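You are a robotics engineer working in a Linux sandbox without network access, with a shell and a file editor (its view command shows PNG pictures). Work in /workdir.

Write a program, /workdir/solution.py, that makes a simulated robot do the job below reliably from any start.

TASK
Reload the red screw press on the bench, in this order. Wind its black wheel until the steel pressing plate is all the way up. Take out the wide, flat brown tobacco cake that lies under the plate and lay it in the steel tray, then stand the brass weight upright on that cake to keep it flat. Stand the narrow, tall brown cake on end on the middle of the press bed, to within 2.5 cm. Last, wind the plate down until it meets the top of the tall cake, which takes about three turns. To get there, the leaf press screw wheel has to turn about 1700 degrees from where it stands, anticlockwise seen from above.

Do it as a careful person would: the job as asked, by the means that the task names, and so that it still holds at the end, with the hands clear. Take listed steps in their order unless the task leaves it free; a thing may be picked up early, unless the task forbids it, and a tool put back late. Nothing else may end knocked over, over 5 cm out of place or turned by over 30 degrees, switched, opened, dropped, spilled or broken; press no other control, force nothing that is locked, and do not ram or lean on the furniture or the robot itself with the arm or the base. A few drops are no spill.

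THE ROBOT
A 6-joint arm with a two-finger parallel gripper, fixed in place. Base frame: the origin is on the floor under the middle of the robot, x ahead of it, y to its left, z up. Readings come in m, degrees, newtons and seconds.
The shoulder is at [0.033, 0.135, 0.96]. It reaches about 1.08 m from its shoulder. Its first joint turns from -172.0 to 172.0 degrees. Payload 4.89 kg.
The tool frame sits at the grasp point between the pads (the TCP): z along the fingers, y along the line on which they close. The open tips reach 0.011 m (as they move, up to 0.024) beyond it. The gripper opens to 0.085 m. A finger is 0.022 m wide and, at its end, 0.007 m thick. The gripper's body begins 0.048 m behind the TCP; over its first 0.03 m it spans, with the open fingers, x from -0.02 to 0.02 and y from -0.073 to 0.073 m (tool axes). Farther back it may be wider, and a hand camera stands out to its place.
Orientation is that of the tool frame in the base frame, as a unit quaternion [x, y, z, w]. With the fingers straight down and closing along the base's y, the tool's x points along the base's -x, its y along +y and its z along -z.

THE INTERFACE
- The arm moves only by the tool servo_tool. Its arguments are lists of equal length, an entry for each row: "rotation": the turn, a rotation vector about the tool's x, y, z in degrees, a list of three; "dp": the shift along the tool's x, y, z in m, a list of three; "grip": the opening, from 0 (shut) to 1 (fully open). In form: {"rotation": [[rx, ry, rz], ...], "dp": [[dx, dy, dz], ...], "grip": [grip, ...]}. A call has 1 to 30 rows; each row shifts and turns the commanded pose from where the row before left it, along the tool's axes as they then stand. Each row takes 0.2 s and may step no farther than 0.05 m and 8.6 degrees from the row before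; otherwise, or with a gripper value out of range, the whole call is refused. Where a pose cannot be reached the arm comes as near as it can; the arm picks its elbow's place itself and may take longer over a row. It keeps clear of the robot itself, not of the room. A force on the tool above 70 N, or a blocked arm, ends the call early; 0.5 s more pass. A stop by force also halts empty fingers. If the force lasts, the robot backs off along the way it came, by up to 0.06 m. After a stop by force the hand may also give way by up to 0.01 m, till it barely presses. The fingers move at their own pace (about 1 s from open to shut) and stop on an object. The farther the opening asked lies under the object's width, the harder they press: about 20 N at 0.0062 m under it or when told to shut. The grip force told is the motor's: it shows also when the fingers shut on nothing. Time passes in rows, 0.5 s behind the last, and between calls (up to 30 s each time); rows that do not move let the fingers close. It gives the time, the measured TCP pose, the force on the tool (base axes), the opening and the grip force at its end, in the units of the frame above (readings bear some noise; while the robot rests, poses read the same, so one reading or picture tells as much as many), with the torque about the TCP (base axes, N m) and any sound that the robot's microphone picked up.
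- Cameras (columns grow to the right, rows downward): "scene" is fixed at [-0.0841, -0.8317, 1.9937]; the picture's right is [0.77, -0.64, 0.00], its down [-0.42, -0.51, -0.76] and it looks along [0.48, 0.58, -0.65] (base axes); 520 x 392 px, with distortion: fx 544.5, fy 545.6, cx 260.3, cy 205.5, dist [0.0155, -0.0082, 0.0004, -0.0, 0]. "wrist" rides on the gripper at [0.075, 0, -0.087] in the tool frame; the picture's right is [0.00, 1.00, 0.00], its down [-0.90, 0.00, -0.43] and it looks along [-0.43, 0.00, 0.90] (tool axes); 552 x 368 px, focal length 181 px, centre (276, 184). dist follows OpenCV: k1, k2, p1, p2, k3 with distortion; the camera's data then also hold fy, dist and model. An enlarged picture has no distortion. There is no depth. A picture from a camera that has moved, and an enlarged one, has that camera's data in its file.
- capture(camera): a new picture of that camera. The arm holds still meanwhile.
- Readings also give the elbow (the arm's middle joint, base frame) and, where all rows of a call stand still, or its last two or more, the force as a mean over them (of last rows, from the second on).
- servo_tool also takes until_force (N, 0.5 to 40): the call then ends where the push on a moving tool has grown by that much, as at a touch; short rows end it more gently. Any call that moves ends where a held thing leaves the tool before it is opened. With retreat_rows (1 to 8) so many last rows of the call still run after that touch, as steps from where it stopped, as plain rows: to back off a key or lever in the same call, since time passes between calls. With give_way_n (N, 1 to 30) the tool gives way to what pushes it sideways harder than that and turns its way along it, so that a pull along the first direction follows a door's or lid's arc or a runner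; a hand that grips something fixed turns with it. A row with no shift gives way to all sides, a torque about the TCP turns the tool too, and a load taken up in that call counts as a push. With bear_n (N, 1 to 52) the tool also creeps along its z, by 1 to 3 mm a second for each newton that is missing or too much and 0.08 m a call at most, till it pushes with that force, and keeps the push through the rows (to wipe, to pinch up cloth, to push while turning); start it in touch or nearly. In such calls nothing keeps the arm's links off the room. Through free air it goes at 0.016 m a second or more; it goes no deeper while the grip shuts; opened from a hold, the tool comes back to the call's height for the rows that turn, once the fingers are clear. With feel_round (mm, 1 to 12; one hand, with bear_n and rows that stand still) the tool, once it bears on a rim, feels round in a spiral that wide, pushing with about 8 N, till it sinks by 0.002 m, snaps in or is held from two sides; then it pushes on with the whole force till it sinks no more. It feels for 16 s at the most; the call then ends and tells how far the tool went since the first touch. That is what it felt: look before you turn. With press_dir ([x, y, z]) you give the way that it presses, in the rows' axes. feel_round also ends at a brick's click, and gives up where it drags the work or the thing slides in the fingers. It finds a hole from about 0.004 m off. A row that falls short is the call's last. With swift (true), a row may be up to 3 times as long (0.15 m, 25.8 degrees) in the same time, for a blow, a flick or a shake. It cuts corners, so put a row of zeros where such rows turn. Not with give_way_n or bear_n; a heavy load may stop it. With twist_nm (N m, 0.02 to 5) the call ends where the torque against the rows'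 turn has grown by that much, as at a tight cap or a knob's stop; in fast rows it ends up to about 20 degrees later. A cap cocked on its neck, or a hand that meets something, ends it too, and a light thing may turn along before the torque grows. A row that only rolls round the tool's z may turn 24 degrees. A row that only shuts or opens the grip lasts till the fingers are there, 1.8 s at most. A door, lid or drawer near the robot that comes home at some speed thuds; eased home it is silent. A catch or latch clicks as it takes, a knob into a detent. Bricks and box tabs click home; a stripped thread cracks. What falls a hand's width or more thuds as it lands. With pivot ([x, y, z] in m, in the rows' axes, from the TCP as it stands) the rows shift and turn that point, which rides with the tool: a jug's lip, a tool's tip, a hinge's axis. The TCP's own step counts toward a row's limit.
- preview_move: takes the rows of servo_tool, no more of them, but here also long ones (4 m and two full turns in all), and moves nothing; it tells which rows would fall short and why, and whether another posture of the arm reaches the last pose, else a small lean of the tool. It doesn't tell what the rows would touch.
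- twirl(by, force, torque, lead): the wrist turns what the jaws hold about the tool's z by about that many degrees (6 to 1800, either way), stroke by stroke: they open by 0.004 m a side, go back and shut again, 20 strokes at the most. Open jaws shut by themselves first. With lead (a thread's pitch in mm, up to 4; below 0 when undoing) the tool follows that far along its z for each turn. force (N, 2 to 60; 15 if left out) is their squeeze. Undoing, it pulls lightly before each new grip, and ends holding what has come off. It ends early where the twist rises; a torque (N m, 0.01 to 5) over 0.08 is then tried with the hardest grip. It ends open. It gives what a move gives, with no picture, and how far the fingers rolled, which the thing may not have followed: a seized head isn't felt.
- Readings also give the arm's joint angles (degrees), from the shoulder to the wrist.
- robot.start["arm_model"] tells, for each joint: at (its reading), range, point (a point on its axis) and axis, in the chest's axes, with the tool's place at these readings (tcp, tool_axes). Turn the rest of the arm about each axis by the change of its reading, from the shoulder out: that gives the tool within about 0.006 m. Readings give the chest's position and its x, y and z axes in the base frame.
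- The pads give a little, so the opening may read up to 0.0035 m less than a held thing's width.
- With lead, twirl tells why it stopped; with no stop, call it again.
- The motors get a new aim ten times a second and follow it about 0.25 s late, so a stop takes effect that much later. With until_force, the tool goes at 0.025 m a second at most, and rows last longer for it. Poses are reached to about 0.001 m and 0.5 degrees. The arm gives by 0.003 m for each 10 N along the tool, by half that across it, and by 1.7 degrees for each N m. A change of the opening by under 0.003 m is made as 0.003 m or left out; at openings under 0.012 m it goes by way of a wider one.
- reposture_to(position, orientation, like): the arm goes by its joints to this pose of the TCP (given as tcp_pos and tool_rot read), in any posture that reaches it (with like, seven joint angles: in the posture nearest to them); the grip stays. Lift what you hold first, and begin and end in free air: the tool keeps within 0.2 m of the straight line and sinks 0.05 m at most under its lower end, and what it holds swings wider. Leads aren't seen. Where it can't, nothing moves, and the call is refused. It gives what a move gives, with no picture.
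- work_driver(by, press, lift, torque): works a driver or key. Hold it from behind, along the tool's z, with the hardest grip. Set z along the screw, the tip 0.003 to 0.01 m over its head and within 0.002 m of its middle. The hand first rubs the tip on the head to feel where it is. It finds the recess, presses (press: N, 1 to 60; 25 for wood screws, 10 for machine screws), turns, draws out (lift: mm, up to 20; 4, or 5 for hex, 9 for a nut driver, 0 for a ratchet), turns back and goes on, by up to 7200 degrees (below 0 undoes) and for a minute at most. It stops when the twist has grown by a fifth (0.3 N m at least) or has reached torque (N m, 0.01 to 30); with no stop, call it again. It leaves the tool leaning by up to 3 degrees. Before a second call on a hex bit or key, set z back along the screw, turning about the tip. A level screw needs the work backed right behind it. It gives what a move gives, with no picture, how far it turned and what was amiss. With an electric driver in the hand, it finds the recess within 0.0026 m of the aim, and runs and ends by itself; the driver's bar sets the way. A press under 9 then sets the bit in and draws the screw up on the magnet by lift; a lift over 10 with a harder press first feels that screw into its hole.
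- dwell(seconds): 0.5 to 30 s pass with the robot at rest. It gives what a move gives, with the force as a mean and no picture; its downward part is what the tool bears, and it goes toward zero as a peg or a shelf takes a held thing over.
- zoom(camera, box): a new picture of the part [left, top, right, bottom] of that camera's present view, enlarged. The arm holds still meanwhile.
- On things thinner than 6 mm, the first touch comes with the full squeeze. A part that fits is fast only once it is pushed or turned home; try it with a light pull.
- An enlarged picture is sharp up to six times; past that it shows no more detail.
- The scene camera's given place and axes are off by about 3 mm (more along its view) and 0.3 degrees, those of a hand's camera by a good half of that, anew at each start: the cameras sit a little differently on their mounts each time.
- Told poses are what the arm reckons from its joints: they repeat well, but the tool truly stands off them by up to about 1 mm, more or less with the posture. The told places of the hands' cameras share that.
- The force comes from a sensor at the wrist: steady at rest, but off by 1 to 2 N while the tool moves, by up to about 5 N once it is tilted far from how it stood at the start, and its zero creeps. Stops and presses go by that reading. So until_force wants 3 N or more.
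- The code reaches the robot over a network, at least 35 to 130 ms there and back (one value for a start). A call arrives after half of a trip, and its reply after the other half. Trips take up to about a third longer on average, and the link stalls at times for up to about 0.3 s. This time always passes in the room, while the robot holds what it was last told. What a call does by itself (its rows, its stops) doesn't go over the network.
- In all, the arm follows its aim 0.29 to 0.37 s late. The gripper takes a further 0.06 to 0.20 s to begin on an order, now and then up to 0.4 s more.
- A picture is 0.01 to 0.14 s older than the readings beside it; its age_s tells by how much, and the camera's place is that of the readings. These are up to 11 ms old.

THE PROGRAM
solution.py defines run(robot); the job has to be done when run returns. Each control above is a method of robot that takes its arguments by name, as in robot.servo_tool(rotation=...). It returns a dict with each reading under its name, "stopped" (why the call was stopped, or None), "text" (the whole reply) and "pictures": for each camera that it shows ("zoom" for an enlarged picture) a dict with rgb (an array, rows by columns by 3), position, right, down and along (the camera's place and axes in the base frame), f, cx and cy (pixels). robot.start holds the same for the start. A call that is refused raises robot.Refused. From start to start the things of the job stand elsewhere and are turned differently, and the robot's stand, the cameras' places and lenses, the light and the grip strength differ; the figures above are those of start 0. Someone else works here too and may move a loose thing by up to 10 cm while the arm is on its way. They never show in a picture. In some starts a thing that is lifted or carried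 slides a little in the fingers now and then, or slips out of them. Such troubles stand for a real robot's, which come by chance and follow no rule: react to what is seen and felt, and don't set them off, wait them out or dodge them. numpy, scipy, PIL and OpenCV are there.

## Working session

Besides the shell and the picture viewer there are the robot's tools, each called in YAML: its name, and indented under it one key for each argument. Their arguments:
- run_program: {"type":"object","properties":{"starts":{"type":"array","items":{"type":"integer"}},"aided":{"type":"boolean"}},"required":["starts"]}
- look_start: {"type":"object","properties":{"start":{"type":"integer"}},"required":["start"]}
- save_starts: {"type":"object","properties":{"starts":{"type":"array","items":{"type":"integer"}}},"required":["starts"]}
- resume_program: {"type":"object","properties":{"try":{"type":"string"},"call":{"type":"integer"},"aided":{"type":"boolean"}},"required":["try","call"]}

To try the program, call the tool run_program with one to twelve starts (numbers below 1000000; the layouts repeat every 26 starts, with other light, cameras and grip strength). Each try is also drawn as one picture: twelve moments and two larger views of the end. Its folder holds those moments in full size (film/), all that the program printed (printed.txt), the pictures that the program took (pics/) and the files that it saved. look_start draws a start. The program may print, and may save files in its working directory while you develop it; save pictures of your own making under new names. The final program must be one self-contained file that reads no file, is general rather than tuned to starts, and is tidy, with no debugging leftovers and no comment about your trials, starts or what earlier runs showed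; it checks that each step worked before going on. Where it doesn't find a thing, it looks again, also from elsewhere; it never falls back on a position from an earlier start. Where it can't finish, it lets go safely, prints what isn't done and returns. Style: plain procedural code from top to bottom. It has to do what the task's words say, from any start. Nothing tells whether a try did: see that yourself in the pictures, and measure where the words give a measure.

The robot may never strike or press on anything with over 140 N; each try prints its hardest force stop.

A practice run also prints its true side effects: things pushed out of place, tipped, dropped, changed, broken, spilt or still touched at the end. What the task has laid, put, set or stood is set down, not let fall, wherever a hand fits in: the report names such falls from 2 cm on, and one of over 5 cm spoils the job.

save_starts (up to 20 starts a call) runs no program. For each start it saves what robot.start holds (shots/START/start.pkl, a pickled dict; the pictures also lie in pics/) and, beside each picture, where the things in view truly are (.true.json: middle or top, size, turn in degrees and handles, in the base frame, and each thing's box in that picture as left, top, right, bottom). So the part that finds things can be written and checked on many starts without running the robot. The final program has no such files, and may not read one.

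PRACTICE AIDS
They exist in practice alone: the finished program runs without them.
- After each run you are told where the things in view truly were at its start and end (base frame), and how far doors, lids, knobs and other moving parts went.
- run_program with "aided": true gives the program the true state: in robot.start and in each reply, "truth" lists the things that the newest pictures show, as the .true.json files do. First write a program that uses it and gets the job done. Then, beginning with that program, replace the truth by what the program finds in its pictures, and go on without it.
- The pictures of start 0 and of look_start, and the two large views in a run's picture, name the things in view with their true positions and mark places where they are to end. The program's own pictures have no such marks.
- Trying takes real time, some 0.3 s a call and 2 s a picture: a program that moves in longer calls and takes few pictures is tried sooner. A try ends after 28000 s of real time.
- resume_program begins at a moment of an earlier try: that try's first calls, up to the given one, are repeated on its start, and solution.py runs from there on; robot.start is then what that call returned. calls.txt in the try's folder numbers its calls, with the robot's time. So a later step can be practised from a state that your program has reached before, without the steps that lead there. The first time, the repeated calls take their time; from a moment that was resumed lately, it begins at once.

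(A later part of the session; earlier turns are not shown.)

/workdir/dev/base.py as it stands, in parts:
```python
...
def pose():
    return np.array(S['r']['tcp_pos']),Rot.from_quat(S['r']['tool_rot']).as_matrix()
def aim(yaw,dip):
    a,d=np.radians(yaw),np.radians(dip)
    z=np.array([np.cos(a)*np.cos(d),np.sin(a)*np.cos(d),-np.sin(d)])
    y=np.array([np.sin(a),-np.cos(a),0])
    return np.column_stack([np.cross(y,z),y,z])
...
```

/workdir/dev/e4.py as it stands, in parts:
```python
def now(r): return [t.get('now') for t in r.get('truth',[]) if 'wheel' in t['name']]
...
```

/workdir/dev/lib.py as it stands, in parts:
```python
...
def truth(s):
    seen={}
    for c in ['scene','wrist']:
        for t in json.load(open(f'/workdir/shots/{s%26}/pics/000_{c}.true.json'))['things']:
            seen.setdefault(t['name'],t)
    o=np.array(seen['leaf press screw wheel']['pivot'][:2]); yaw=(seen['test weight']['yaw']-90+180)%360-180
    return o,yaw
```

```bash
cd /workdir; ls runs; cat runs/007*/printed.txt
```

```text
003_start16
003_start4
004_start16
005_start16
006_start20
007_start20
dict_keys(['stopped', 'text', 'time_s', 'tcp_pos', 'tool_rot', 'contact_force', 'ft_torque', 'finger_gap', 'grip_force', 'joint angles', 'elbow', "joints allow a turn about the tool's z of", 'chest position', 'chest axes', 'truth', 'pictures', 'arm_model'])
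0 ang 189.9 r 0.0882 Ft -2.9 Fr 24.1 Fz 0.9 [0.06, -0.15, 0.16] [80.3] None
1 ang 193.3 r 0.0874 Ft -1.1 Fr 30.5 Fz -0.3 [0.18, -0.29, 0.01] [76.6] None
2 ang 195.8 r 0.0873 Ft -2.2 Fr 36.3 Fz 0.9 [0.0, -0.04, -0.18] [74.1] None
3 ang 198.4 r 0.0857 Ft -1.8 Fr 38.0 Fz -1.2 [0.03, 0.11, 0.02] [71.2] None
4 ang 201.9 r 0.0848 Ft -3.2 Fr 35.8 Fz -1.7 [0.14, 0.1, -0.08] [67.7] None
5 ang 205.2 r 0.0828 Ft -1.9 Fr 31.4 Fz -0.9 [0.22, -0.09, -0.02] [64.4] None
6 ang 208.2 r 0.0822 Ft -2.8 Fr 25.4 Fz -1.6 [0.09, -0.24, -0.02] [61.5] None
7 ang 210.4 r 0.0818 Ft -2.8 Fr 15.5 Fz 0.1 [0.33, -0.47, -0.02] [59.2] None
8 ang 213.4 r 0.0816 Ft -4.8 Fr 4.9 Fz 0.7 [0.22, -0.2, 0.13] [56.5] None
9 ang 216.6 r 0.0817 Ft -5.1 Fr -2.3 Fz 0.8 [0.12, -0.21, 0.24] [53.3] None
10 ang 219.1 r 0.0822 Ft -5.8 Fr -11.1 Fz 3.3 [0.16, -0.28, 0.11] [50.9] None
11 ang 222.4 r 0.0827 Ft -4.7 Fr -16.8 Fz 3.7 [0.25, -0.52, -0.02] [47.5] None
12 ang 225.8 r 0.0832 Ft -2.6 Fr -23.6 Fz 4.5 [0.09, -0.28, -0.03] [44.2] None
13 ang 228.0 r 0.0836 Ft -2.1 Fr -28.2 Fz 3.9 [0.26, -0.74, -0.06] [41.9] None
14 ang 231.2 r 0.0841 Ft -1.4 Fr -32.4 Fz 5.9 [0.02, -0.38, -0.19] [38.7] None
15 ang 233.9 r 0.0844 Ft -2.4 Fr -33.9 Fz 5.5 [0.01, -0.44, -0.1] [35.8] None
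16 ang 236.9 r 0.0849 Ft -2.7 Fr -33.6 Fz 4.3 [0.21, -0.59, 0.02] [32.7] None
17 ang 239.7 r 0.0856 Ft -3.5 Fr -30.7 Fz 6.6 [0.14, -0.49, -0.05] [29.5] None
18 ang 242.8 r 0.0858 Ft -3.5 Fr -28.7 Fz 6.5 [0.19, -0.67, -0.06] [26.3] None
19 ang 246.1 r 0.0863 Ft -1.9 Fr -27.7 Fz 5.6 [0.29, -0.69, 0.02] [22.6] None
20 ang 249.2 r 0.0866 Ft -2.7 Fr -21.4 Fz 5.2 [0.22, -0.35, 0.19] [19.2] None
21 ang 251.5 r 0.0867 Ft -4.2 Fr -18.3 Fz 5.9 [0.13, -0.45, 0.22] [16.7] None
22 ang 254.8 r 0.0867 Ft -5.9 Fr -14.6 Fz 7.7 [0.2, -0.39, 0.34] [13.2] None
23 ang 258.5 r 0.0872 Ft -6.0 Fr -10.4 Fz 5.3 [0.22, -0.54, 0.2] [9.0] None
24 ang 261.4 r 0.0870 Ft -5.3 Fr -5.4 Fz 7.1 [0.16, -0.4, 0.25] [5.8] None
25 ang 264.6 r 0.0866 Ft -5.2 Fr -1.3 Fz 6.4 [0.07, -0.43, 0.17] [2.7] None
26 ang 267.2 r 0.0863 Ft -6.1 Fr 1.3 Fz 6.6 [0.01, -0.3, 0.14] [0.2] None
27 ang 267.4 r 0.0862 Ft -17.7 Fr 6.5 Fz 5.1 [0.05, -0.45, 0.1] [-0.0] None
28 ang 268.5 r 0.0854 Ft -38.0 Fr 8.4 Fz 4.5 [-0.21, -0.11, 0.02] [-0.0] None
time_s: 76.7
tcp_pos: [0.7278, 0.2446, 1.1648]
tool_rot: [0.801, 0.192, 0.551, -0.134]
contact_force: [-36.0, -5.6, -0.2]
ft_torque: [-0.21, -0.11, 0.02]
finger_gap: 0.0172
grip_force: 36.7
joint angles: [0.9, 16.2, 0.0, 77.6, -19.3, -65.7, -9.7]
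elbow: [0.1779, 0.0091, 1.3681]
joints allow a turn about the tool's z of: [180.0, -160.0]
chest position: [-0.0011, -0.0004, 0.96]
chest axes: [[1.0, 0.0, 0.0014], [0.0, 1.0, 0.0003], [-0.0014, -0.0003, 1.0]]
grip 0.05 t=79.1 F=[1.8, 1.8, -3.4] T=[0.09, -0.28, -0.12] gap=0.05 gf=0.0 q=[0.9, 15.9, 0.0, 77.9, -19.1, -65.6, -9.8] stop=None
move [0.6775 0.2194 1.2153] err mm [13.1  1.8 -3.2] deg 0.72 t=80.4 F=[2.8, 3.0, -4.5] T=[0.11, -0.38, -0.21] gap=0.05 gf=0.1 q=[-2.0, 9.1, 0.0, 80.2, -22.5, -63.3, -10.2] stop=None
[0.0]
```

```bash
cd /workdir; cat > dev/p0_head.py <<'E'
"""Reloads the screw press: plate up, flat cake into the tray, weight on it, tall cake in, plate down.

Once the press is found, places are given in its frame: the origin is on the floor under the screw,
x points to the back of the bench, y to the left and z up. Lengths are in m, angles in degrees.
"""
from types import SimpleNamespace

import cv2
import numpy as np
from scipy.optimize import least_squares, minimize
from scipy.spatial.transform import Rotation

# The bench and the press. A box is (low corner, high corner).
BENCH_Z, BED_Z = 0.82, 0.85
BASE = ((-0.09, -0.15, BENCH_Z), (0.09, 0.15, BED_Z))
BEAM = ((-0.025, -0.15, 1.024), (0.025, 0.15, 1.064))
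GAUGE = ((-0.047, -0.104, 1.018), (-0.025, -0.056, 1.066))
COLUMN_Y, COLUMN_R = 0.128, 0.012
PLATE_X, PLATE_Y, PLATE_THICK = 0.06, 0.10, 0.014
PLATE_UP_Z = 0.924                      # the plate's underside at its upper stop
PITCH = 0.009                           # plate travel for one turn
WHEEL_Z, WHEEL_R, RIM_R = 1.115, 0.085, 0.007
HANDLE_R, HANDLE_FOOT_Z, HANDLE_TOP_Z = 0.009, 1.123, 1.183
# What stands round the press: bench, wall, drying cabinet and conditioner.
FURNITURE = [((-0.34, -1.0, 0.0), (0.3, 1.0, BENCH_Z)), ((0.24, -1.0, 0.0), (0.5, 1.0, 2.5)),
             ((-0.24, 0.32, 0.0), (0.3, 0.8, 1.52)), ((-0.205, -1.0, 0.0), (0.3, -0.44, 1.17))]

# The loose things.
FLAT = SimpleNamespace(name="flat cake", radius=0.030, height=0.024, grip_z=0.005)
TALL = SimpleNamespace(name="tall cake", radius=0.019, height=0.045, grip_z=0.008)
WEIGHT = SimpleNamespace(name="weight", radius=0.021, height=0.061, grip_z=0.008)
TRAY_X, TRAY_Y, TRAY_FLOOR_Z, TRAY_RIM_Z = 0.10, 0.07, 0.824, 0.85

# The hand. "Dip" is how far the fingers point below level, "heading" where they point in plan.
FULL_GAP = 0.085
CRANK_DIP, CRANK_Z = 20, 1.165
LOW_DIP = 18                            # to reach under the plate
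STEEP_DIP = 47                          # to reach onto the bench and into the tray
DOORSTEP = np.array([-0.06, 0.0, BED_Z])  # on the bed, where both dips fit: the grip is changed here

S = SimpleNamespace()                   # the robot, its newest readings and what is known of the bench


class GiveUp(Exception):
    """The job cannot go on."""


E
cat > dev/p1_motion.py <<'E'
# ---------------------------------------------------------------- geometry

def level(heading):
    """The level unit vector of a heading."""
    return np.array([np.cos(np.radians(heading)), np.sin(np.radians(heading)), 0.0])


def bearing(v):
    return np.degrees(np.arctan2(v[1], v[0]))


def wrap(angle):
    return (angle + 180) % 360 - 180


def up(height):
    return np.array([0.0, 0.0, height])


def turn_z(angle):
    return np.column_stack([level(angle), level(angle + 90), up(1)])


def tool_axes(heading, dip):
    """The tool's axes with the fingers closing level and the camera on top."""
    z = level(heading) * np.cos(np.radians(dip)) - up(np.sin(np.radians(dip)))
    y = level(heading - 90)
    return np.column_stack([np.cross(y, z), y, z])


def to_local(p):
    return (np.asarray(p, float) - S.origin) @ S.axes


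def to_base(p):
    return S.axes @ p + S.origin


def shift_frame(x, y, yaw):
    """Moves the working frame onto a press that was seen at x, y, yaw in it."""
    S.origin = to_base(np.array([x, y, 0.0]))
    S.axes = S.axes @ turn_z(yaw)


def measure_arm(start):
    """The arm's link lengths and sideways offsets, from its model."""
    model = start["arm_model"]
    point, axis = np.array(model["point"]), np.array(model["axis"])
    side = (point - point[0]) @ axis[1]
    return SimpleNamespace(
        root=point[0] + start["chest position"], side=side, limits=np.array(model["range"]),
        upper=np.linalg.norm(point[3] - point[1] - (side[3] - side[1]) * axis[1]),
        fore=np.linalg.norm(point[4] - point[3]), wrist=abs((point[6] - point[5]) @ axis[5]),
        hand=abs((model["tcp"] - point[5]) @ axis[6]))


def posture(p, R):
    """Joint angles and link spheres (x, y, z, radius) with elbow and wrist up; None if out of reach."""
    arm, root, z = S.arm, to_local(S.arm.root), R[:, 2]
    knuckle = p - arm.hand * z
    span = np.hypot(*(knuckle - root)[:2])
    if span < arm.side[5] + 0.05:
        return None
    swing = bearing(knuckle - root) - np.degrees(np.arcsin(arm.side[5] / span))
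    out, left = level(swing), level(swing + 90)
    rise = np.cross(z, left) / np.linalg.norm(np.cross(z, left))
    wrist = knuckle + arm.wrist * rise
    u, v = (wrist - root) @ out, (wrist - root)[2]
    cosine = (u * u + v * v - arm.upper ** 2 - arm.fore ** 2) / (2 * arm.upper * arm.fore)
    if abs(cosine) > 0.97:
        return None
    bend = np.arccos(cosine)
    lean = np.arctan2(u, v) - np.arctan2(arm.fore * np.sin(bend), arm.upper + arm.fore * cosine)
    joints = np.degrees([0, lean, 0, bend, lean + bend + np.arctan2(rise[2], rise @ out) - np.pi,
                         -np.arccos(z @ left), np.arctan2(-rise @ R[:, 1], rise @ R[:, 0])])
    joints[0] = wrap(swing + bearing(S.axes[:, 0]))
    margin = np.array([3, 3, 0, 8, 4, 22, 5])
    if np.any(joints < arm.limits[:, 0] + margin) or np.any(joints > arm.limits[:, 1] - margin):
        return None
    elbow = root + arm.upper * (out * np.sin(lean) + up(np.cos(lean)))
    fore_end = wrist + (arm.side[4] - arm.side[5]) * left
    links = [(root + arm.side[1] * left, elbow + arm.side[1] * left, 0.06),
             (elbow + (arm.side[1] + 0.02) * left, elbow + arm.side[3] * left, 0.062),
             (elbow + arm.side[3] * left, fore_end, 0.045), (fore_end - 0.02 * left, wrist, 0.044),
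             (wrist + 0.02 * rise, knuckle, 0.044), (knuckle - 0.02 * z, p - 0.12 * z, 0.04)]
    spheres = np.vstack([np.c_[np.linspace(a, b, 9), np.full(9, r)] for a, b, r in links])
    return joints, spheres


def hand_points(p, R, gap):
    """Points on the hand's outline, fingertips left out, as spheres of no size."""
    width = 0.032 + gap / 2
    boxes = [((-0.053, -0.022, -0.121), (-0.032, 0.022, -0.085)), ((0.066, -0.013, -0.115), (0.096, 0.013, -0.082)),
             ((-0.02, -0.04, -0.085), (0.02, 0.04, -0.03)), ((-0.014, -width, -0.04), (0.014, width, -0.025)),
             ((-0.014, -0.073, -0.095), (0.014, 0.073, -0.065))]
    grid = np.stack(np.meshgrid(*[np.linspace(0, 1, n) for n in (2, 5, 3)]), -1).reshape(-1, 3)
    points = np.vstack([lo + grid * np.subtract(hi, lo) for lo, hi in boxes]) @ R.T + p
    return np.c_[points, np.zeros(len(points))]


def box_distance(points, box):
    over = np.maximum(np.subtract(box[0], points), np.subtract(points, box[1]))
    return np.linalg.norm(np.maximum(over, 0), axis=1) + np.minimum(over.max(axis=1), 0)


def post_distance(points, foot, radius, height):
    aside = np.linalg.norm(points[:, :2] - foot[:2], axis=1) - radius
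    above = np.abs(points[:, 2] - foot[2] - height / 2) - height / 2
    return np.hypot(np.maximum(aside, 0), np.maximum(above, 0)) + np.minimum(np.maximum(aside, above), 0)


def clearance(p, R, gap=FULL_GAP, ignore=()):
    """How near arm and hand come to anything known at this pose; -1 if it is out of reach."""
    found = posture(p, R)
    if found is None:
        return -1.0
    spheres = np.vstack([found[1], hand_points(p, R, gap)])
    c = spheres[:, :3]
    plate = ((-PLATE_X, -PLATE_Y, PLATE_UP_Z), (PLATE_X, PLATE_Y, PLATE_UP_Z + PLATE_THICK))
    gaps = [box_distance(c, box) for box in FURNITURE + [BASE, BEAM, GAUGE, plate]]
    gaps += [post_distance(c, (0, y, BED_Z), COLUMN_R, 0.23) for y in (-COLUMN_Y, COLUMN_Y)]
    gaps.append(post_distance(c, (0, 0, WHEEL_Z - RIM_R), WHEEL_R + RIM_R, 2 * RIM_R))
    if S.handle is not None:
        gaps.append(post_distance(c, WHEEL_R * level(S.handle) + up(WHEEL_Z), HANDLE_R, HANDLE_TOP_Z - WHEEL_Z))
    if S.tray is not None:
        rim = ((-TRAY_X, -TRAY_Y, BENCH_Z), (TRAY_X, TRAY_Y, TRAY_RIM_Z))
        gaps.append(box_distance((c - [*S.tray[:2], 0]) @ turn_z(S.tray[2]), rim))
    for thing in (FLAT, TALL, WEIGHT):
        if thing not in ignore and S.foot.get(thing.name) is not None:
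            gaps.append(post_distance(c, S.foot[thing.name], thing.radius, thing.height))
    # Links swing wider and less surely than the hand, so their room counts for less.
    room = np.min(gaps, axis=0) - spheres[:, 3]
    return float(np.min(np.where(spheres[:, 3] > 0.04, np.minimum(room / 3, room), room)))


def facing(p):
    """The heading at which the arm reaches a point most naturally."""
    return bearing(p - to_local(S.arm.root))


def best_heading(poses_for, around, spread=40, **options):
    """The heading near `around` whose poses leave the most room, and that room."""
    def room(heading):
        return min(clearance(p, R, **options) for p, R in poses_for(heading))
    scored = [(min(room(h), 0.015) - 4e-5 * abs(h - around), h) for h in around + np.arange(-spread, spread + 1, 4)]
    heading = max(scored)[1]
    return heading, room(heading)


# ---------------------------------------------------------------- moving

def tool_pose():
    """The measured pose of the tool."""
    return to_local(S.now["tcp_pos"]), S.axes.T @ Rotation.from_quat(S.now["tool_rot"]).as_matrix()


def aimed_pose():
    """The commanded pose of the tool, which the rows of a move build on."""
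    return to_local(S.aim[0]), S.axes.T @ S.aim[1]


def note_aim(p, R):
    S.aim = to_base(p), S.axes @ R


def force():
    return np.array(S.now["contact_force"]) @ S.axes


def angle_between(A, B):
    return np.degrees(Rotation.from_matrix(A.T @ B).magnitude())


def line(start, end, step):
    """Poses from start (left out) to end, at most `step` and 7 degrees apart."""
    (p0, R0), (p1, R1) = start, end
    turn = Rotation.from_matrix(R0.T @ R1).as_rotvec()
    n = int(np.ceil(max(1, np.linalg.norm(p1 - p0) / step, np.degrees(np.linalg.norm(turn)) / 7)))
    return [(p0 + (p1 - p0) * k / n, R0 @ Rotation.from_rotvec(turn * k / n).as_matrix()) for k in range(1, n + 1)]


def follow(poses, **options):
    """Runs the tool through the poses. Returns why it stopped short, or None."""
    for first in range(0, len(poses), 30):
        path = [aimed_pose()] + poses[first:first + 30]
        steps = list(zip(path, path[1:]))
        S.now = S.robot.servo_tool(
            dp=[((p1 - p0) @ R0).tolist() for (p0, R0), (p1, _) in steps],
            rotation=[Rotation.from_matrix(R0.T @ R1).as_rotvec(degrees=True).tolist() for (_, R0), (_, R1) in steps],
            grip=[S.grip] * len(steps), **options)
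        if S.now["stopped"]:
            p, R = tool_pose()
            if "on the row's line" in S.now["stopped"]:
                passed = [pose for a, b in steps for pose in [a] + line(a, b, 0.0005)]
                p, R = min(passed, key=lambda pose: np.linalg.norm(pose[0] - p) + 0.002 * angle_between(pose[1], R))
            note_aim(p, R)
            return S.now["stopped"]
        note_aim(*path[-1])
    return None


def move(p, R=None, step=0.03, **options):
    """Moves the tool on a straight line. Returns why it stopped short, or None."""
    start = aimed_pose()
    return follow(line(start, (p, start[1] if R is None else R), step), **options)


def settle():
    """In free air, takes out any drift between the reckoned and the measured pose."""
    target = aimed_pose()
    for wait in (True, False):
        p, R = tool_pose()
        if np.linalg.norm(p - target[0]) < 0.001 and angle_between(R, target[1]) < 0.4:
            return
        if not wait:
            note_aim(p, R)
        move(*target)


def set_gap(gap):
    S.grip = float(np.clip(gap / FULL_GAP, 0, 1))
    follow([aimed_pose()])


def travel(p, R, gap=None, ignore=()):
    """Takes the empty hand to a pose: directly if there is room, else by a point before the press."""
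    if gap is not None:
        S.grip = gap / FULL_GAP
    start, end = aimed_pose(), (p, R)
    middle = (start[0] + p) / 2
    routes = [[end]]
    for x, z in ((-0.2, 0.0), (-0.26, 1.0), (-0.26, 1.1), (-0.24, 1.22)):
        via = np.array([min(x, middle[0]), middle[1], max(z, middle[2])])
        routes += [[(via, tool_axes(facing(via), dip)), end] for dip in (25, 45)]
    paths = [[pose for a, b in zip([start] + route, route) for pose in line(a, b, 0.03)] for route in routes]
    enough = min(0.015, clearance(*start, ignore=ignore), clearance(*end, ignore=ignore)) - 0.002
    best, most = None, -1
    for path in paths:
        room = min(min(clearance(*pose, ignore=ignore), tip_clearance(*pose, ignore)) for pose in path)
        if room > most:
            best, most = path, room
        if room >= enough:
            break
    log("travel", p, "room %.4f" % most, "enough %.4f" % enough, len(best))
    if most < min(0, enough):
        raise GiveUp("there is no clear way for the arm")
    if follow(best):
        raise GiveUp("the arm was stopped on its way: " + S.now["stopped"])
    settle()


E
python3 - <<'E'
import re
s=open('/workdir/dev/p1_motion.py').read()
# fingertips are part of the outline, with the things they are meant to touch ignored
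s=s.replace('min(min(clearance(*pose, ignore=ignore), tip_clearance(*pose, ignore)) for pose in path)','min(clearance(*pose, ignore=ignore, tips=True) for pose in path)')
s=s.replace('enough = min(0.015, clearance(*start, ignore=ignore), clearance(*end, ignore=ignore)) - 0.002','enough = min(0.015, *(clearance(*pose, ignore=ignore, tips=True) for pose in (start, end))) - 0.002')
s=s.replace('def hand_points(p, R, gap):\n    """Points on the hand\'s outline, fingertips left out, as spheres of no size."""','def hand_points(p, R, gap, tips):\n    """Points on the hand\'s outline, with or without the fingertips, as spheres of no size."""')
s=s.replace('    grid = np.stack(np.meshgrid(*[np.linspace(0, 1, n) for n in (2, 5, 3)])','    if tips:\n        boxes.append(((-0.011, -gap / 2 - 0.012, -0.025), (0.011, gap / 2 + 0.012, tip_reach(gap))))\n    grid = np.stack(np.meshgrid(*[np.linspace(0, 1, n) for n in (2, 5, 3)])')
s=s.replace('def hand_points(','def tip_reach(gap):\n    """How far the fingertips stand out beyond the TCP at this opening."""\n    return np.sqrt(0.057 ** 2 - (gap / 2 - 0.0063) ** 2) - 0.033\n\n\ndef hand_points(')
s=s.replace('def clearance(p, R, gap=FULL_GAP, ignore=()):','def clearance(p, R, gap=FULL_GAP, ignore=(), tips=False):').replace('hand_points(p, R, gap)])','hand_points(p, R, gap, tips)])')
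open('/workdir/dev/p1_motion.py','w').write(s)
E
cat > dev/t_plan.py <<'E'
import sys,pickle,time
exec(open('p0_head.py').read());exec(open('p1_motion.py').read())
import lib
def grasp(thing,foot,h,dip,back=None):
    t=tip_reach(2*thing.radius);d=np.radians(dip)
    R=tool_axes(h,dip)
    drop=t*np.sin(d)+0.011*np.cos(d)
    return foot+up(drop+thing.grip_z)-level(h)*0.006,R
seen=set()
for s in range(26):
    st=pickle.load(open(f'../shots/{s}/start.pkl','rb'));o,yaw=lib.truth(s)
    if (tuple(o),yaw) in seen: continue
    seen.add((tuple(o),yaw))
    S.arm=measure_arm(st);S.origin=np.array([*o,0]);S.axes=turn_z(yaw)
    S.handle=270;S.tray=np.array([-0.03,-0.27,0]);S.foot={'tall cake':np.array([-0.22,0.02,.82]),'weight':np.array([-0.23,-0.13,.82])}
    if s==0:print(S.arm)
    if s==3:
        print(posture(np.array([-0.2,0.1,0.95]),tool_axes(-15,20))[0], posture(np.array([-0.2,-0.2,0.97]),tool_axes(-15,35))[0])
    out=[]
    t0=time.time()
    for name,thing,foot,dip,ar in [('in',FLAT,[0,0,.85],18,0),('door',FLAT,DOORSTEP,47,None),('tray',FLAT,[-.03,-.27,.824],47,0),('tray-',FLAT,[-.06,-.27,.824],47,0),('w',WEIGHT,S.foot['weight'],47,None),('wtray',WEIGHT,[-.05,-.27,.848],47,None),('wtray35',WEIGHT,[-.05,-.27,.848],35,None),('tall',TALL,S.foot['tall cake'],47,None)]:
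        foot=np.array(foot,float)
        h,room=best_heading(lambda h:[grasp(thing,foot,h,dip)],facing(foot) if ar is None else ar,ignore=[thing],gap=2*thing.radius+0.012)
        out.append('%s %d/%d %.1f'%(name,h,facing(foot),room*1000))
    S.handle=None
    h,room=best_heading(lambda h:[(WHEEL_R*level(a)+up(CRANK_Z),tool_axes(h,CRANK_DIP)) for a in range(0,360,30)],facing(up(1)),gap=0.02)
    print(s,np.round(to_local(S.arm.root),2),' | '.join(out),'crank',round(h),round(room*1000,1),'%.1fs'%(time.time()-t0))
E
cd dev; python3 t_plan.py
```

```text
namespace(root=array([0.06  , 0.    , 0.9601]), side=array([0.   , 0.138, 0.138, 0.007, 0.007, 0.134, 0.134]), limits=array([[-170.,  170.],
       [ -95.,  112.],
       [   0.,    0.],
       [   2.,  164.],
       [ -66.,  273.],
       [-170.,  170.],
       [-175.,  175.]]), upper=np.float64(0.425005173205389), fore=np.float64(0.39205852879385245), wrist=np.float64(0.09995216000000001), hand=np.float64(0.24202949999999998))
0 [-0.72  0.12  0.96] in 0/-9 11.5 | door 13/-10 10.9 | tray -16/-29 8.6 | tray- -4/-30 8.6 | w -27/-27 39.9 | wtray -30/-30 20.5 | wtray35 -30/-30 28.5 | tall -11/-11 40.3 crank -9 22.3 0.8s
1 [-0.77 -0.23  0.96] in 0/16 11.5 | door -6/17 3.8 | tray -20/-3 8.6 | tray- -20/-3 8.5 | w 10/10 39.9 | wtray -27/-3 15.6 | wtray35 -23/-3 17.2 | tall 24/24 40.3 crank 17 22.3 0.9s
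2 [-0.69 -0.19  0.96] in 0/15 11.5 | door -7/16 3.7 | tray -24/-7 8.6 | tray- -24/-7 8.6 | w 7/7 39.9 | wtray -31/-7 17.9 | wtray35 -23/-7 17.4 | tall 23/23 40.3 crank 15 22.3 0.9s
[  48.7662   36.6286    0.       82.5242  -10.3151 -147.4478   34.7623] [   9.2543    3.4056    0.      116.5929   -7.5257 -109.6636   14.4899]
3 [-0.67 -0.33  0.96] in 0/26 11.5 | door 8/28 3.8 | tray -20/5 8.6 | tray- -20/5 8.6 | w 24/24 32.1 | wtray -26/5 18.5 | wtray35 -22/5 19.2 | tall 37/37 34.3 crank 26 22.3 0.8s
4 [-0.72 -0.08  0.96] in 0/6 11.5 | door 22/6 5.8 | tray -24/-15 8.6 | tray- -24/-16 8.6 | w -5/-5 39.9 | wtray -31/-15 17.3 | wtray35 -15/-15 17.9 | tall 11/11 40.3 crank 6 22.3 0.6s
5 [-0.69 -0.32  0.96] in 0/25 11.5 | door 7/27 3.9 | tray -20/4 8.6 | tray- -20/4 8.6 | w 22/22 33.8 | wtray -23/4 14.8 | wtray35 -19/4 14.9 | tall 36/36 34.7 crank 25 22.3 0.6s
8 [-0.78 -0.22  0.96] in 0/15 11.5 | door -7/16 3.8 | tray -24/-3 8.6 | tray- -24/-3 8.6 | w 9/9 39.9 | wtray -27/-3 16.0 | wtray35 -23/-3 17.8 | tall 23/23 40.3 crank 16 22.3 0.5s
9 [-0.64 -0.24  0.96] in 0/20 11.5 | door -1/22 4.0 | tray -24/-3 8.6 | tray- -24/-3 8.6 | w 14/14 39.9 | wtray -27/-3 15.0 | wtray35 -23/-3 16.9 | tall 31/31 36.3 crank 20 22.3 0.6s
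11 [-0.69 -0.09  0.96] in 0/7 11.5 | door 23/7 6.0 | tray -24/-15 8.6 | tray- -20/-16 8.6 | w -5/-5 39.9 | wtray -31/-15 17.4 | wtray35 -15/-15 18.9 | tall 12/12 40.3 crank 7 22.3 0.6s
15 [-0.69 -0.22  0.96] in 0/17 11.5 | door -4/19 4.0 | tray -24/-4 8.6 | tray- -24/-4 8.6 | w 11/11 39.9 | wtray -28/-4 15.9 | wtray35 -24/-4 18.1 | tall 27/27 38.3 crank 18 22.3 0.9s
17 [-0.74 -0.22  0.96] in 0/16 11.5 | door -5/18 3.9 | tray -24/-3 8.6 | tray- -24/-3 8.6 | w 10/10 39.9 | wtray -27/-3 15.9 | wtray35 -23/-3 17.8 | tall 25/25 39.8 crank 17 22.3 0.6s
```

```bash
cd /workdir/dev; sed -i "s/('door',FLAT,DOORSTEP,47,None),/('door',FLAT,DOORSTEP,43,None),('door40',FLAT,DOORSTEP,40,None),('doorT',TALL,DOORSTEP,33,None),('tray43',FLAT,[-.03,-.27,.824],43,0),('tray40',FLAT,[-.03,-.27,.824],40,0),('tall33',TALL,S.foot['tall cake'],33,None),('inT',TALL,[0,0,.85],18,0),/; s/,('w',WEIGHT.*\]:/]:/" t_plan.py; python3 t_plan.py | tail -n 12
```

```text
0 [-0.72  0.12  0.96] in 0/-9 11.5 | door 9/-10 15.0 | door40 -2/-10 15.6 | doorT -10/-10 17.1 | tray43 -4/-29 5.7 | tray40 0/-29 3.5 | tall33 -11/-11 29.1 | inT 0/-9 11.8 | tray -16/-29 8.6 | tray- -4/-30 8.6 crank -9 22.3 0.8s
1 [-0.77 -0.23  0.96] in 0/16 11.5 | door -2/17 9.0 | door40 -2/17 13.3 | doorT 13/17 15.2 | tray43 -16/-3 5.7 | tray40 -16/-3 3.5 | tall33 24/24 29.1 | inT 0/16 11.8 | tray -20/-3 8.6 | tray- -20/-3 8.5 crank 17 22.3 0.6s
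2 [-0.69 -0.19  0.96] in 0/15 11.5 | door 16/16 8.2 | door40 16/16 12.4 | doorT 12/16 15.9 | tray43 -20/-7 5.7 | tray40 -16/-7 3.5 | tall33 23/23 29.1 | inT 0/15 11.8 | tray -24/-7 8.6 | tray- -24/-7 8.6 crank 15 22.3 0.7s
[  48.7662   36.6286    0.       82.5242  -10.3151 -147.4478   34.7623] [   9.2543    3.4056    0.      116.5929   -7.5257 -109.6636   14.4899]
3 [-0.67 -0.33  0.96] in 0/26 11.5 | door 8/28 9.2 | door40 8/28 13.4 | doorT 12/28 16.0 | tray43 -16/5 5.7 | tray40 -12/5 3.5 | tall33 37/37 20.7 | inT 0/26 11.8 | tray -20/5 8.6 | tray- -20/5 8.6 crank 26 22.3 0.8s
4 [-0.72 -0.08  0.96] in 0/6 11.5 | door 22/6 10.6 | door40 14/6 13.9 | doorT 6/6 19.1 | tray43 -20/-15 5.7 | tray40 -12/-15 3.5 | tall33 11/11 29.1 | inT 0/6 11.8 | tray -24/-15 8.6 | tray- -24/-16 8.6 crank 6 22.3 0.8s
5 [-0.69 -0.32  0.96] in 0/25 11.5 | door 7/27 9.3 | door40 7/27 13.4 | doorT 11/27 16.6 | tray43 -16/4 5.7 | tray40 -12/4 3.5 | tall33 36/36 22.9 | inT 0/25 11.8 | tray -20/4 8.6 | tray- -20/4 8.6 crank 25 22.3 0.8s
8 [-0.78 -0.22  0.96] in 0/15 11.5 | door -3/16 9.0 | door40 -3/16 13.2 | doorT 12/16 15.7 | tray43 -16/-3 5.7 | tray40 -16/-3 3.5 | tall33 23/23 29.1 | inT 0/15 11.8 | tray -24/-3 8.6 | tray- -24/-3 8.6 crank 16 22.3 0.6s
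9 [-0.64 -0.24  0.96] in 0/20 11.5 | door -1/22 9.3 | door40 2/22 13.2 | doorT 14/22 15.0 | tray43 -20/-3 5.7 | tray40 -16/-3 3.5 | tall33 31/31 28.9 | inT 0/20 11.8 | tray -24/-3 8.6 | tray- -24/-3 8.6 crank 20 22.3 0.6s
11 [-0.69 -0.09  0.96] in 0/7 11.5 | door 19/7 10.5 | door40 15/7 14.0 | doorT 7/7 18.5 | tray43 -16/-15 5.7 | tray40 -8/-15 3.5 | tall33 12/12 29.1 | inT 0/7 11.8 | tray -24/-15 8.6 | tray- -20/-16 8.6 crank 7 22.3 0.6s
15 [-0.69 -0.22  0.96] in 0/17 11.5 | door -4/19 9.3 | door40 0/19 13.2 | doorT 11/19 16.5 | tray43 -20/-4 5.7 | tray40 -16/-4 3.5 | tall33 27/27 29.1 | inT 0/17 11.8 | tray -24/-4 8.6 | tray- -24/-4 8.6 crank 18 22.3 0.6s
17 [-0.74 -0.22  0.96] in 0/16 11.5 | door -1/18 9.0 | door40 -1/18 13.2 | doorT 14/18 15.0 | tray43 -16/-3 5.7 | tray40 -16/-3 3.5 | tall33 25/25 29.1 | inT 0/16 11.8 | tray -24/-3 8.6 | tray- -24/-3 8.6 crank 17 22.3 0.5s
```

```bash
cd /workdir; df -h . | tail -1; cat > dev/p9_dev.py <<'E'


# ================= development harness =================
import pickle, time
np.set_printoptions(precision=4, suppress=True, linewidth=200)
D = SimpleNamespace(truth={}, shots=[], label="", frame=None)
def log(*a):
    print("[%.1f]" % S.now.get("time_s", 0), *a)
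def absorb(r):
    for t in r.get("truth", []) or []:
        n = t["name"]
        if "cake" in n: n = "flat cake" if max(t["size"]) > 0.05 else "tall cake"
        elif "weight" in n: n = "weight"
        elif "tray" in n: n = "tray" if "centre" in t else "traytop"
        old = D.truth.get(n); D.truth[n] = t
        if n in ("flat cake", "tall cake", "weight", "traytop", "tray") and old is not None:
            k = "centre" if "centre" in t else "top"
            if np.linalg.norm(np.subtract(old[k], t[k])) > 0.0025 or abs(old.get("tilt", 0) - t.get("tilt", 0)) > 3:
                print("      truth", n, to_local(old[k]), "->", to_local(t[k]), "tilt", t.get("tilt"), "yaw", t.get("yaw"), "tcp", to_local(r["tcp_pos"]) if "tcp_pos" in r else None)
    for c, p in r.get("pictures", {}).items():
        q = dict(p); q["rgb"] = cv2.imencode(".png", p["rgb"])[1]
        D.shots.append(dict(label=D.label, cam=c, pic=q, truth=dict(D.truth), gap=S.now.get("finger_gap") if hasattr(S, "now") else None))
class Proxy:
    def __init__(self, robot): self.r = robot; self.start = robot.start; self.Refused = robot.Refused; self.n = 0
    def __getattr__(self, name):
        def call(**kw):
            r = getattr(self.r, name)(**kw); self.n += 1
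            if r.get("stopped"): print("   call", self.n, name, "STOP", r["stopped"], r.get("contact_force"))
            for l in r["text"].split("\n"):
                if "sound" in l or "heard" in l: print("   call", self.n, l)
            absorb(r); return r
        return call
real_run = run
def run(robot):
    P = Proxy(robot); D.proxy = P
    S.origin, S.axes, S.now = np.zeros(3), np.eye(3), robot.start
    absorb(robot.start)
    try: real_run(P)
    finally: pickle.dump(D.shots, open("shots.pkl", "wb"))
E
cat > dev/a_task.py <<'E'
# ---------------------------------------------------------------- aided stand-ins
def picture(reply, name):
    pic = reply["pictures"][name]
    axes = np.column_stack([pic["right"], pic["down"], pic["along"]])
    return SimpleNamespace(rgb=pic["rgb"], eye=to_local(pic["position"]), axes=S.axes.T @ axes,
                           f=np.array([pic["f"], pic.get("fy", pic["f"])]), c=np.array([pic["cx"], pic["cy"]]))
def project(pic, points):
    d = (np.asarray(points) - pic.eye) @ pic.axes
    return pic.c + pic.f * d[..., :2] / np.maximum(d[..., 2:], 1e-3)
def shoot(label, around=None, size=0.1):
    D.label = label
    pic = picture(S.robot.capture(camera="wrist"), "wrist")
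    if around is not None:
        c = project(pic, around); r = pic.f[0] * size / ((around - pic.eye) @ pic.axes[:, 2])
        r = float(np.clip(r, 46, 270)); half = np.array([r, r * 2 / 3]); c = np.clip(c, half, [552, 368] - half)
        S.robot.zoom(camera="wrist", box=[int(v) for v in (*(c - half), *(c + half))])
def true_foot(thing):
    t = D.truth[thing.name]; p = to_local(t["centre"]); p[2] = t["foot_top_z"][0]
    S.foot[thing.name] = p; return p
def true_tray():
    t = D.truth["traytop"]; S.tray = np.r_[to_local(t["top"])[:2], (t["yaw"] - bearing(S.axes[:, 0]) + 90) % 180 - 90]
def true_handle():
    S.handle = bearing(to_local(D.truth["leaf press screw wheel"]["handles"][0]))
def wheel_now(): return D.truth["leaf press screw wheel"]["now"]

def grasp_pose(thing, foot, heading, dip):
    d = np.radians(dip)
    drop = tip_reach(2 * thing.radius) * np.sin(d) + 0.011 * np.cos(d)
    return foot + up(drop + thing.grip_z) - 0.006 * level(heading), tool_axes(heading, dip)

def crank_poses(a0, a1, step, R):
    n = int(np.ceil(abs(a1 - a0) / step))
    return [(WHEEL_R * level(a) + up(CRANK_Z), R) for a in np.linspace(a0, a1, n + 1)[1:]]

def wind(way, fast, slow_step, limit, thr):
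    R = tool_axes(facing(up(1)), CRANK_DIP)
    travel(-0.2 * level(facing(up(1))) + up(1.25), R, gap=FULL_GAP)
    shoot("handle", up(1.13), 0.17); true_handle(); a = S.handle; S.handle = None
    p = WHEEL_R * level(a) + up(CRANK_Z)
    move(p - 0.07 * R[:, 2]); settle(); shoot("handle near")
    zero = force()
    move(p, step=0.012); set_gap(0)
    log("crank gap", S.now["finger_gap"], force() - zero)
    a0 = a
    while abs(a - a0) < fast:
        b = a + way * min(270, fast - abs(a - a0)); follow(crank_poses(a, b, 9, R)); a = b
        F = force() - zero; log("fast", a - a0, wheel_now(), "Ft %.1f Fr %.1f" % (-way * F @ level(a + 90), F @ level(a)))
    while abs(a - a0) < limit:
        stop = follow(crank_poses(a, a + way * slow_step * 10, slow_step, R), until_force=10)
        a += wrap(bearing(aimed_pose()[0]) - a)
        F = force() - zero; Ft = -way * F @ level(a + 90)
        log("slow", round(a - a0, 1), wheel_now(), "Ft %.1f Fr %.1f" % (Ft, F @ level(a)), D.truth.get("leaf press needle", {}).get("now"), bool(stop))
        if Ft > thr: break
    shoot("crank end")
    set_gap(0.06); S.handle = None
    move(aimed_pose()[0] - 0.07 * R[:, 2] + up(0.02)); settle(); S.handle = a
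    log("released", wheel_now())

def lower(p, over=0.006):
    move(p + up(over), step=0.01); zero = force()
    stop = move(p - up(0.008), step=0.0012, until_force=3)
    log("lower", aimed_pose()[0] - p, force() - zero, "gap", S.now["finger_gap"])

def pick(thing, dip, around=None, back=0.09):
    foot = S.foot[thing.name]
    for i in range(3):
        h, room = best_heading(lambda h: [grasp_pose(thing, foot, h, dip)], facing(foot) if around is None else around, ignore=[thing])
        p, R = grasp_pose(thing, foot, h, dip)
        travel(p - back * R[:, 2] + up(0.02), R, gap=FULL_GAP)
        shoot("pre " + thing.name, foot + up(thing.height / 2), 0.09)
        old, foot = foot, true_foot(thing)
        if np.linalg.norm(old - foot) < 0.015: break
    p, R = grasp_pose(thing, foot, h, dip)
    log("pick", thing.name, foot, h, room)
    move(p - 0.04 * R[:, 2] + up(0.005)); shoot("near " + thing.name)
    move(p, step=0.01, until_force=10); set_gap(0); shoot("held " + thing.name)
    log("gap", S.now["finger_gap"], S.now["grip_force"], force())
    S.foot[thing.name] = None

def release(thing, back=0.08):
    p, R = aimed_pose(); set_gap(min(FULL_GAP, 2 * thing.radius + 0.018))
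    move(p - back * R[:, 2] + up(0.01), step=0.015); S.grip = 1; settle()

def carry(thing, feet, h, dip):
    for foot in feet:
        move(*grasp_pose(thing, np.array(foot, float), h, dip), step=0.015)
        log("carry", foot, S.now["finger_gap"], force(), S.now["stopped"])

def survey():
    p = np.array([-0.29, -0.06, 1.05]); travel(p, tool_axes(facing(p), 60), gap=FULL_GAP)
    shoot("survey", np.array([-0.15, -0.1, 0.85]), 0.36)
    true_tray(); true_foot(TALL); true_foot(WEIGHT)

def run(robot):
    S.robot, S.now, S.grip, S.handle, S.tray, S.foot = robot, robot.start, 1.0, None, None, {}
    S.arm = measure_arm(robot.start)
    note_aim(*tool_pose())
    P = D.truth["leaf press screw wheel"]["pivot"]; shift_frame(P[0], P[1], D.truth["weight"]["yaw"] - 90)
    h = facing(up(1)); root = to_local(S.arm.root)
    p, R = root + 0.46 * level(h) + up(0.33), tool_axes(h, 20)
    log("lookout", p, clearance(p, R))
    S.now = robot.reposture_to(position=to_base(p).tolist(), orientation=Rotation.from_matrix(S.axes @ R).as_quat().tolist(), like=posture(p, R)[0].tolist())
    note_aim(p, R); settle()
    shoot("lookout", up(1.0), 0.33)
    survey()
    wind(1, 1560, 3, 2400, 12)
    survey()
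    travel(np.array([-0.19, 0, 0.94]), tool_axes(0, LOW_DIP)); shoot("plate", up(0.89), 0.17); true_foot(FLAT)
    pick(FLAT, LOW_DIP, around=0)
    carry(FLAT, [up(BED_Z + 0.004), DOORSTEP + up(0.004)], 0, LOW_DIP)
    lower(grasp_pose(FLAT, DOORSTEP, 0, LOW_DIP)[0], 0.004); release(FLAT, 0.05)
    S.foot[FLAT.name] = DOORSTEP
    pick(FLAT, 43)
    goal = np.r_[S.tray[:2] + [-0.02, 0], TRAY_FLOOR_Z]
    h0 = bearing(aimed_pose()[1][:, 2])
    h, room = best_heading(lambda h: [grasp_pose(FLAT, goal, h, 43)], 0, gap=0.075)
    carry(FLAT, [DOORSTEP + up(0.015), [-0.1, -0.03, 0.868]], h0, 43)
    carry(FLAT, [[-0.11, -0.15, 0.868], [goal[0] - 0.03, goal[1], 0.868]], h, 43)
    shoot("over tray"); true_tray(); goal = np.r_[S.tray[:2] + [-0.02, 0], TRAY_FLOOR_Z]
    carry(FLAT, [[goal[0], goal[1], 0.868]], h, 43)
    lower(grasp_pose(FLAT, goal, h, 43)[0]); release(FLAT)
    shoot("in tray", goal, 0.16); true_foot(FLAT)
    survey()
    pick(WEIGHT, 38)
    h0 = bearing(aimed_pose()[1][:, 2]); f = to_local(D.truth["weight"]["centre"])
    goal = S.foot[FLAT.name] + up(FLAT.height)
    h, room = best_heading(lambda h: [grasp_pose(WEIGHT, goal, h, 38)], facing(goal), gap=0.06, ignore=[FLAT])
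    carry(WEIGHT, [[f[0], f[1], 0.868]], h0, 38)
    carry(WEIGHT, [goal - 0.08 * level(h) + up(0.02)], h, 38)
    shoot("weight before tray", goal, 0.16); goal = true_foot(FLAT) + up(FLAT.height)
    carry(WEIGHT, [goal + up(0.02)], h, 38)
    lower(grasp_pose(WEIGHT, goal, h, 38)[0]); release(WEIGHT)
    shoot("stack", goal, 0.12); true_foot(WEIGHT)
    travel(np.array([-0.25, -0.1, 1.0]), tool_axes(0, 45)); shoot("mid"); true_foot(TALL)
    pick(TALL, 33)
    h0 = bearing(aimed_pose()[1][:, 2]); f = to_local(D.truth["tall cake"]["centre"])
    h, room = best_heading(lambda h: [grasp_pose(TALL, DOORSTEP, h, 33)], facing(DOORSTEP), gap=0.06)
    carry(TALL, [[f[0], f[1], 0.865]], h0, 33)
    carry(TALL, [DOORSTEP + up(0.015)], h, 33)
    lower(grasp_pose(TALL, DOORSTEP, h, 33)[0]); release(TALL, 0.05)
    S.foot[TALL.name] = DOORSTEP
    pick(TALL, LOW_DIP, around=0)
    carry(TALL, [DOORSTEP + up(0.004), up(BED_Z + 0.004)], 0, LOW_DIP)
    lower(grasp_pose(TALL, up(BED_Z), 0, LOW_DIP)[0], 0.004); release(TALL, 0.12)
    shoot("centre", up(0.88), 0.12); true_foot(TALL)
    wind(-1, 1080, 1.5, 1300, 12)
    travel(np.array([-0.19, 0, 0.94]), tool_axes(0, LOW_DIP), gap=FULL_GAP); shoot("end", up(0.89), 0.17)
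    survey()
E
cat dev/p0_head.py dev/p1_motion.py dev/a_task.py dev/p9_dev.py > solution.py
```

```text
/dev/vda        252G  1.4G   80G   2% /
```

run_program:
  starts: [20]
  aided: true

```text
start 20: the program crashed; ended at 3620 s after 3007 calls; force stops 0; side effects: none; picture: runs/008_start20/film.png
truly, at the start (base frame, m): leaf press screw wheel middle [0.739, 0.332, 1.119], turned to 1700.0 degrees (shut 0.0, open 2240.0); pressed tobacco cake middle [0.73, 0.33, 0.862], turned 90.0 degrees; parts tray top [0.7, 0.06, 0.824], turned -180.0 degrees; test weight middle [0.5, 0.2, 0.851], turned 90.0 degrees; pressed tobacco cake middle [0.51, 0.35, 0.842], turned 90.0 degrees; leaf press bed top [0.73, 0.33, 0.85], turned -90.0 degrees; leaf conditioner door middle [0.539, -0.271, 0.993], turned to 0.0 degrees (shut 0.0, open 110.0)
truly, at the end (base frame, m): leaf press screw wheel middle [0.728, 0.321, 1.119], turned to 1090.9 degrees (shut 0.0, open 2240.0); pressed tobacco cake middle [0.68, 0.06, 0.836], turned 65.0 degrees; parts tray top [0.7, 0.06, 0.824], turned -180.0 degrees; test weight middle [0.681, 0.06, 0.879], turned 43.0 degrees; pressed tobacco cake middle [0.73, 0.329, 0.872], turned 62.0 degrees; leaf press bed top [0.73, 0.33, 0.85], turned -90.0 degrees; leaf press needle middle [0.686, 0.258, 1.042], turned to -0.0 degrees (shut 0.0, open 180.0); leaf press platen middle [0.73, 0.33, 0.912], slid to 0.0273 (shut 0.0, open 0.056); parts tray middle [0.7, 0.06, 0.835], turned -180.0 degrees
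truly, parts that move: leaf press screw wheel turns from 0 (shut) to 2240 (open) degrees: 1700 at the start, -0 to 1700.1 on the way, 1090.9 at the end; leaf conditioner door turns from 0 (shut) to 110 (open) degrees: 0 at the start, 0 to 0 on the way, 0 at the end; leaf press needle turns from 0 (shut) to 180 (open) degrees: -0 at the start, -0 to -0 on the way, -0 at the end; leaf press platen slides from 0 (shut) to 56 (open) mm: 42.5 at the start, 0 to 42.5 on the way, 27.3 at the end; gloves drawer slides from 0 (shut) to 348 (open) mm: 0 at the start, 0 to 0 on the way, 0 at the end; tags drawer slides from 0 (shut) to 348 (open) mm: 0 at the start, 0 to 0 on the way, 0 at the end
ool got [4.6, -1.2, -5.7]
[3614.5] slow -1112.7 1097.9 Ft 4.8 Fr 0.8 -0.0 True
   call 3003 servo_tool STOP stopped in row 4: the force on the tool changed by as much as was asked; the commanded pose now lies on the row's line, as far along as the tool got [7.2, -2.8, -4.4]
[3616.0] slow -1112.7 1097.8 Ft 7.9 Fr 0.8 -0.0 True
   call 3004 servo_tool STOP stopped in row 5: the force on the tool changed by as much as was asked; the commanded pose now lies on the row's line, as far along as the tool got [8.1, -2.5, -4.0]
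[3617.6] slow -1113.0 1097.5 Ft 8.5 Fr -0.0 -0.0 True
   call 3005 servo_tool STOP stopped in row 5: the force on the tool changed by as much as was asked; the commanded pose now lies on the row's line, as far along as the tool got [6.3, -2.4, -4.3]
[3619.1] slow -1113.6 1097.6 Ft 6.9 Fr 0.8 -0.0 True
   call 3006 servo_tool STOP stopped in row 4: the held thing left the tool; the commanded pose is now the measured one [0.8, 0.4, -6.6]
[3620.2] slow -1118.3 1090.9 Ft 0.9 Fr 1.5 -0.0 True
Traceback (most recent call last):
  File "solution.py", line 491, in run
    try: real_run(P)
         ~~~~~~~~^^^
  File "solution.py", line 451, in run
    wind(-1, 1080, 1.5, 1300, 12)
    ~~~~^^^^^^^^^^^^^^^^^^^^^^^^^
  File "solution.py", line 354, in wind
    stop = follow(crank_poses(a, a + way * slow_step * 10, slow_step, R), until_force=10)
  File "solution.py", line 241, in follow
    S.now = S.robot.servo_tool(
            ~~~~~~~~~~~~~~~~~~^
  File "solution.py", line 480, in call
    r = getattr(self.r, name)(**kw); self.n += 1
Refused: row 1 steps farther than a row can; nothing moved
```

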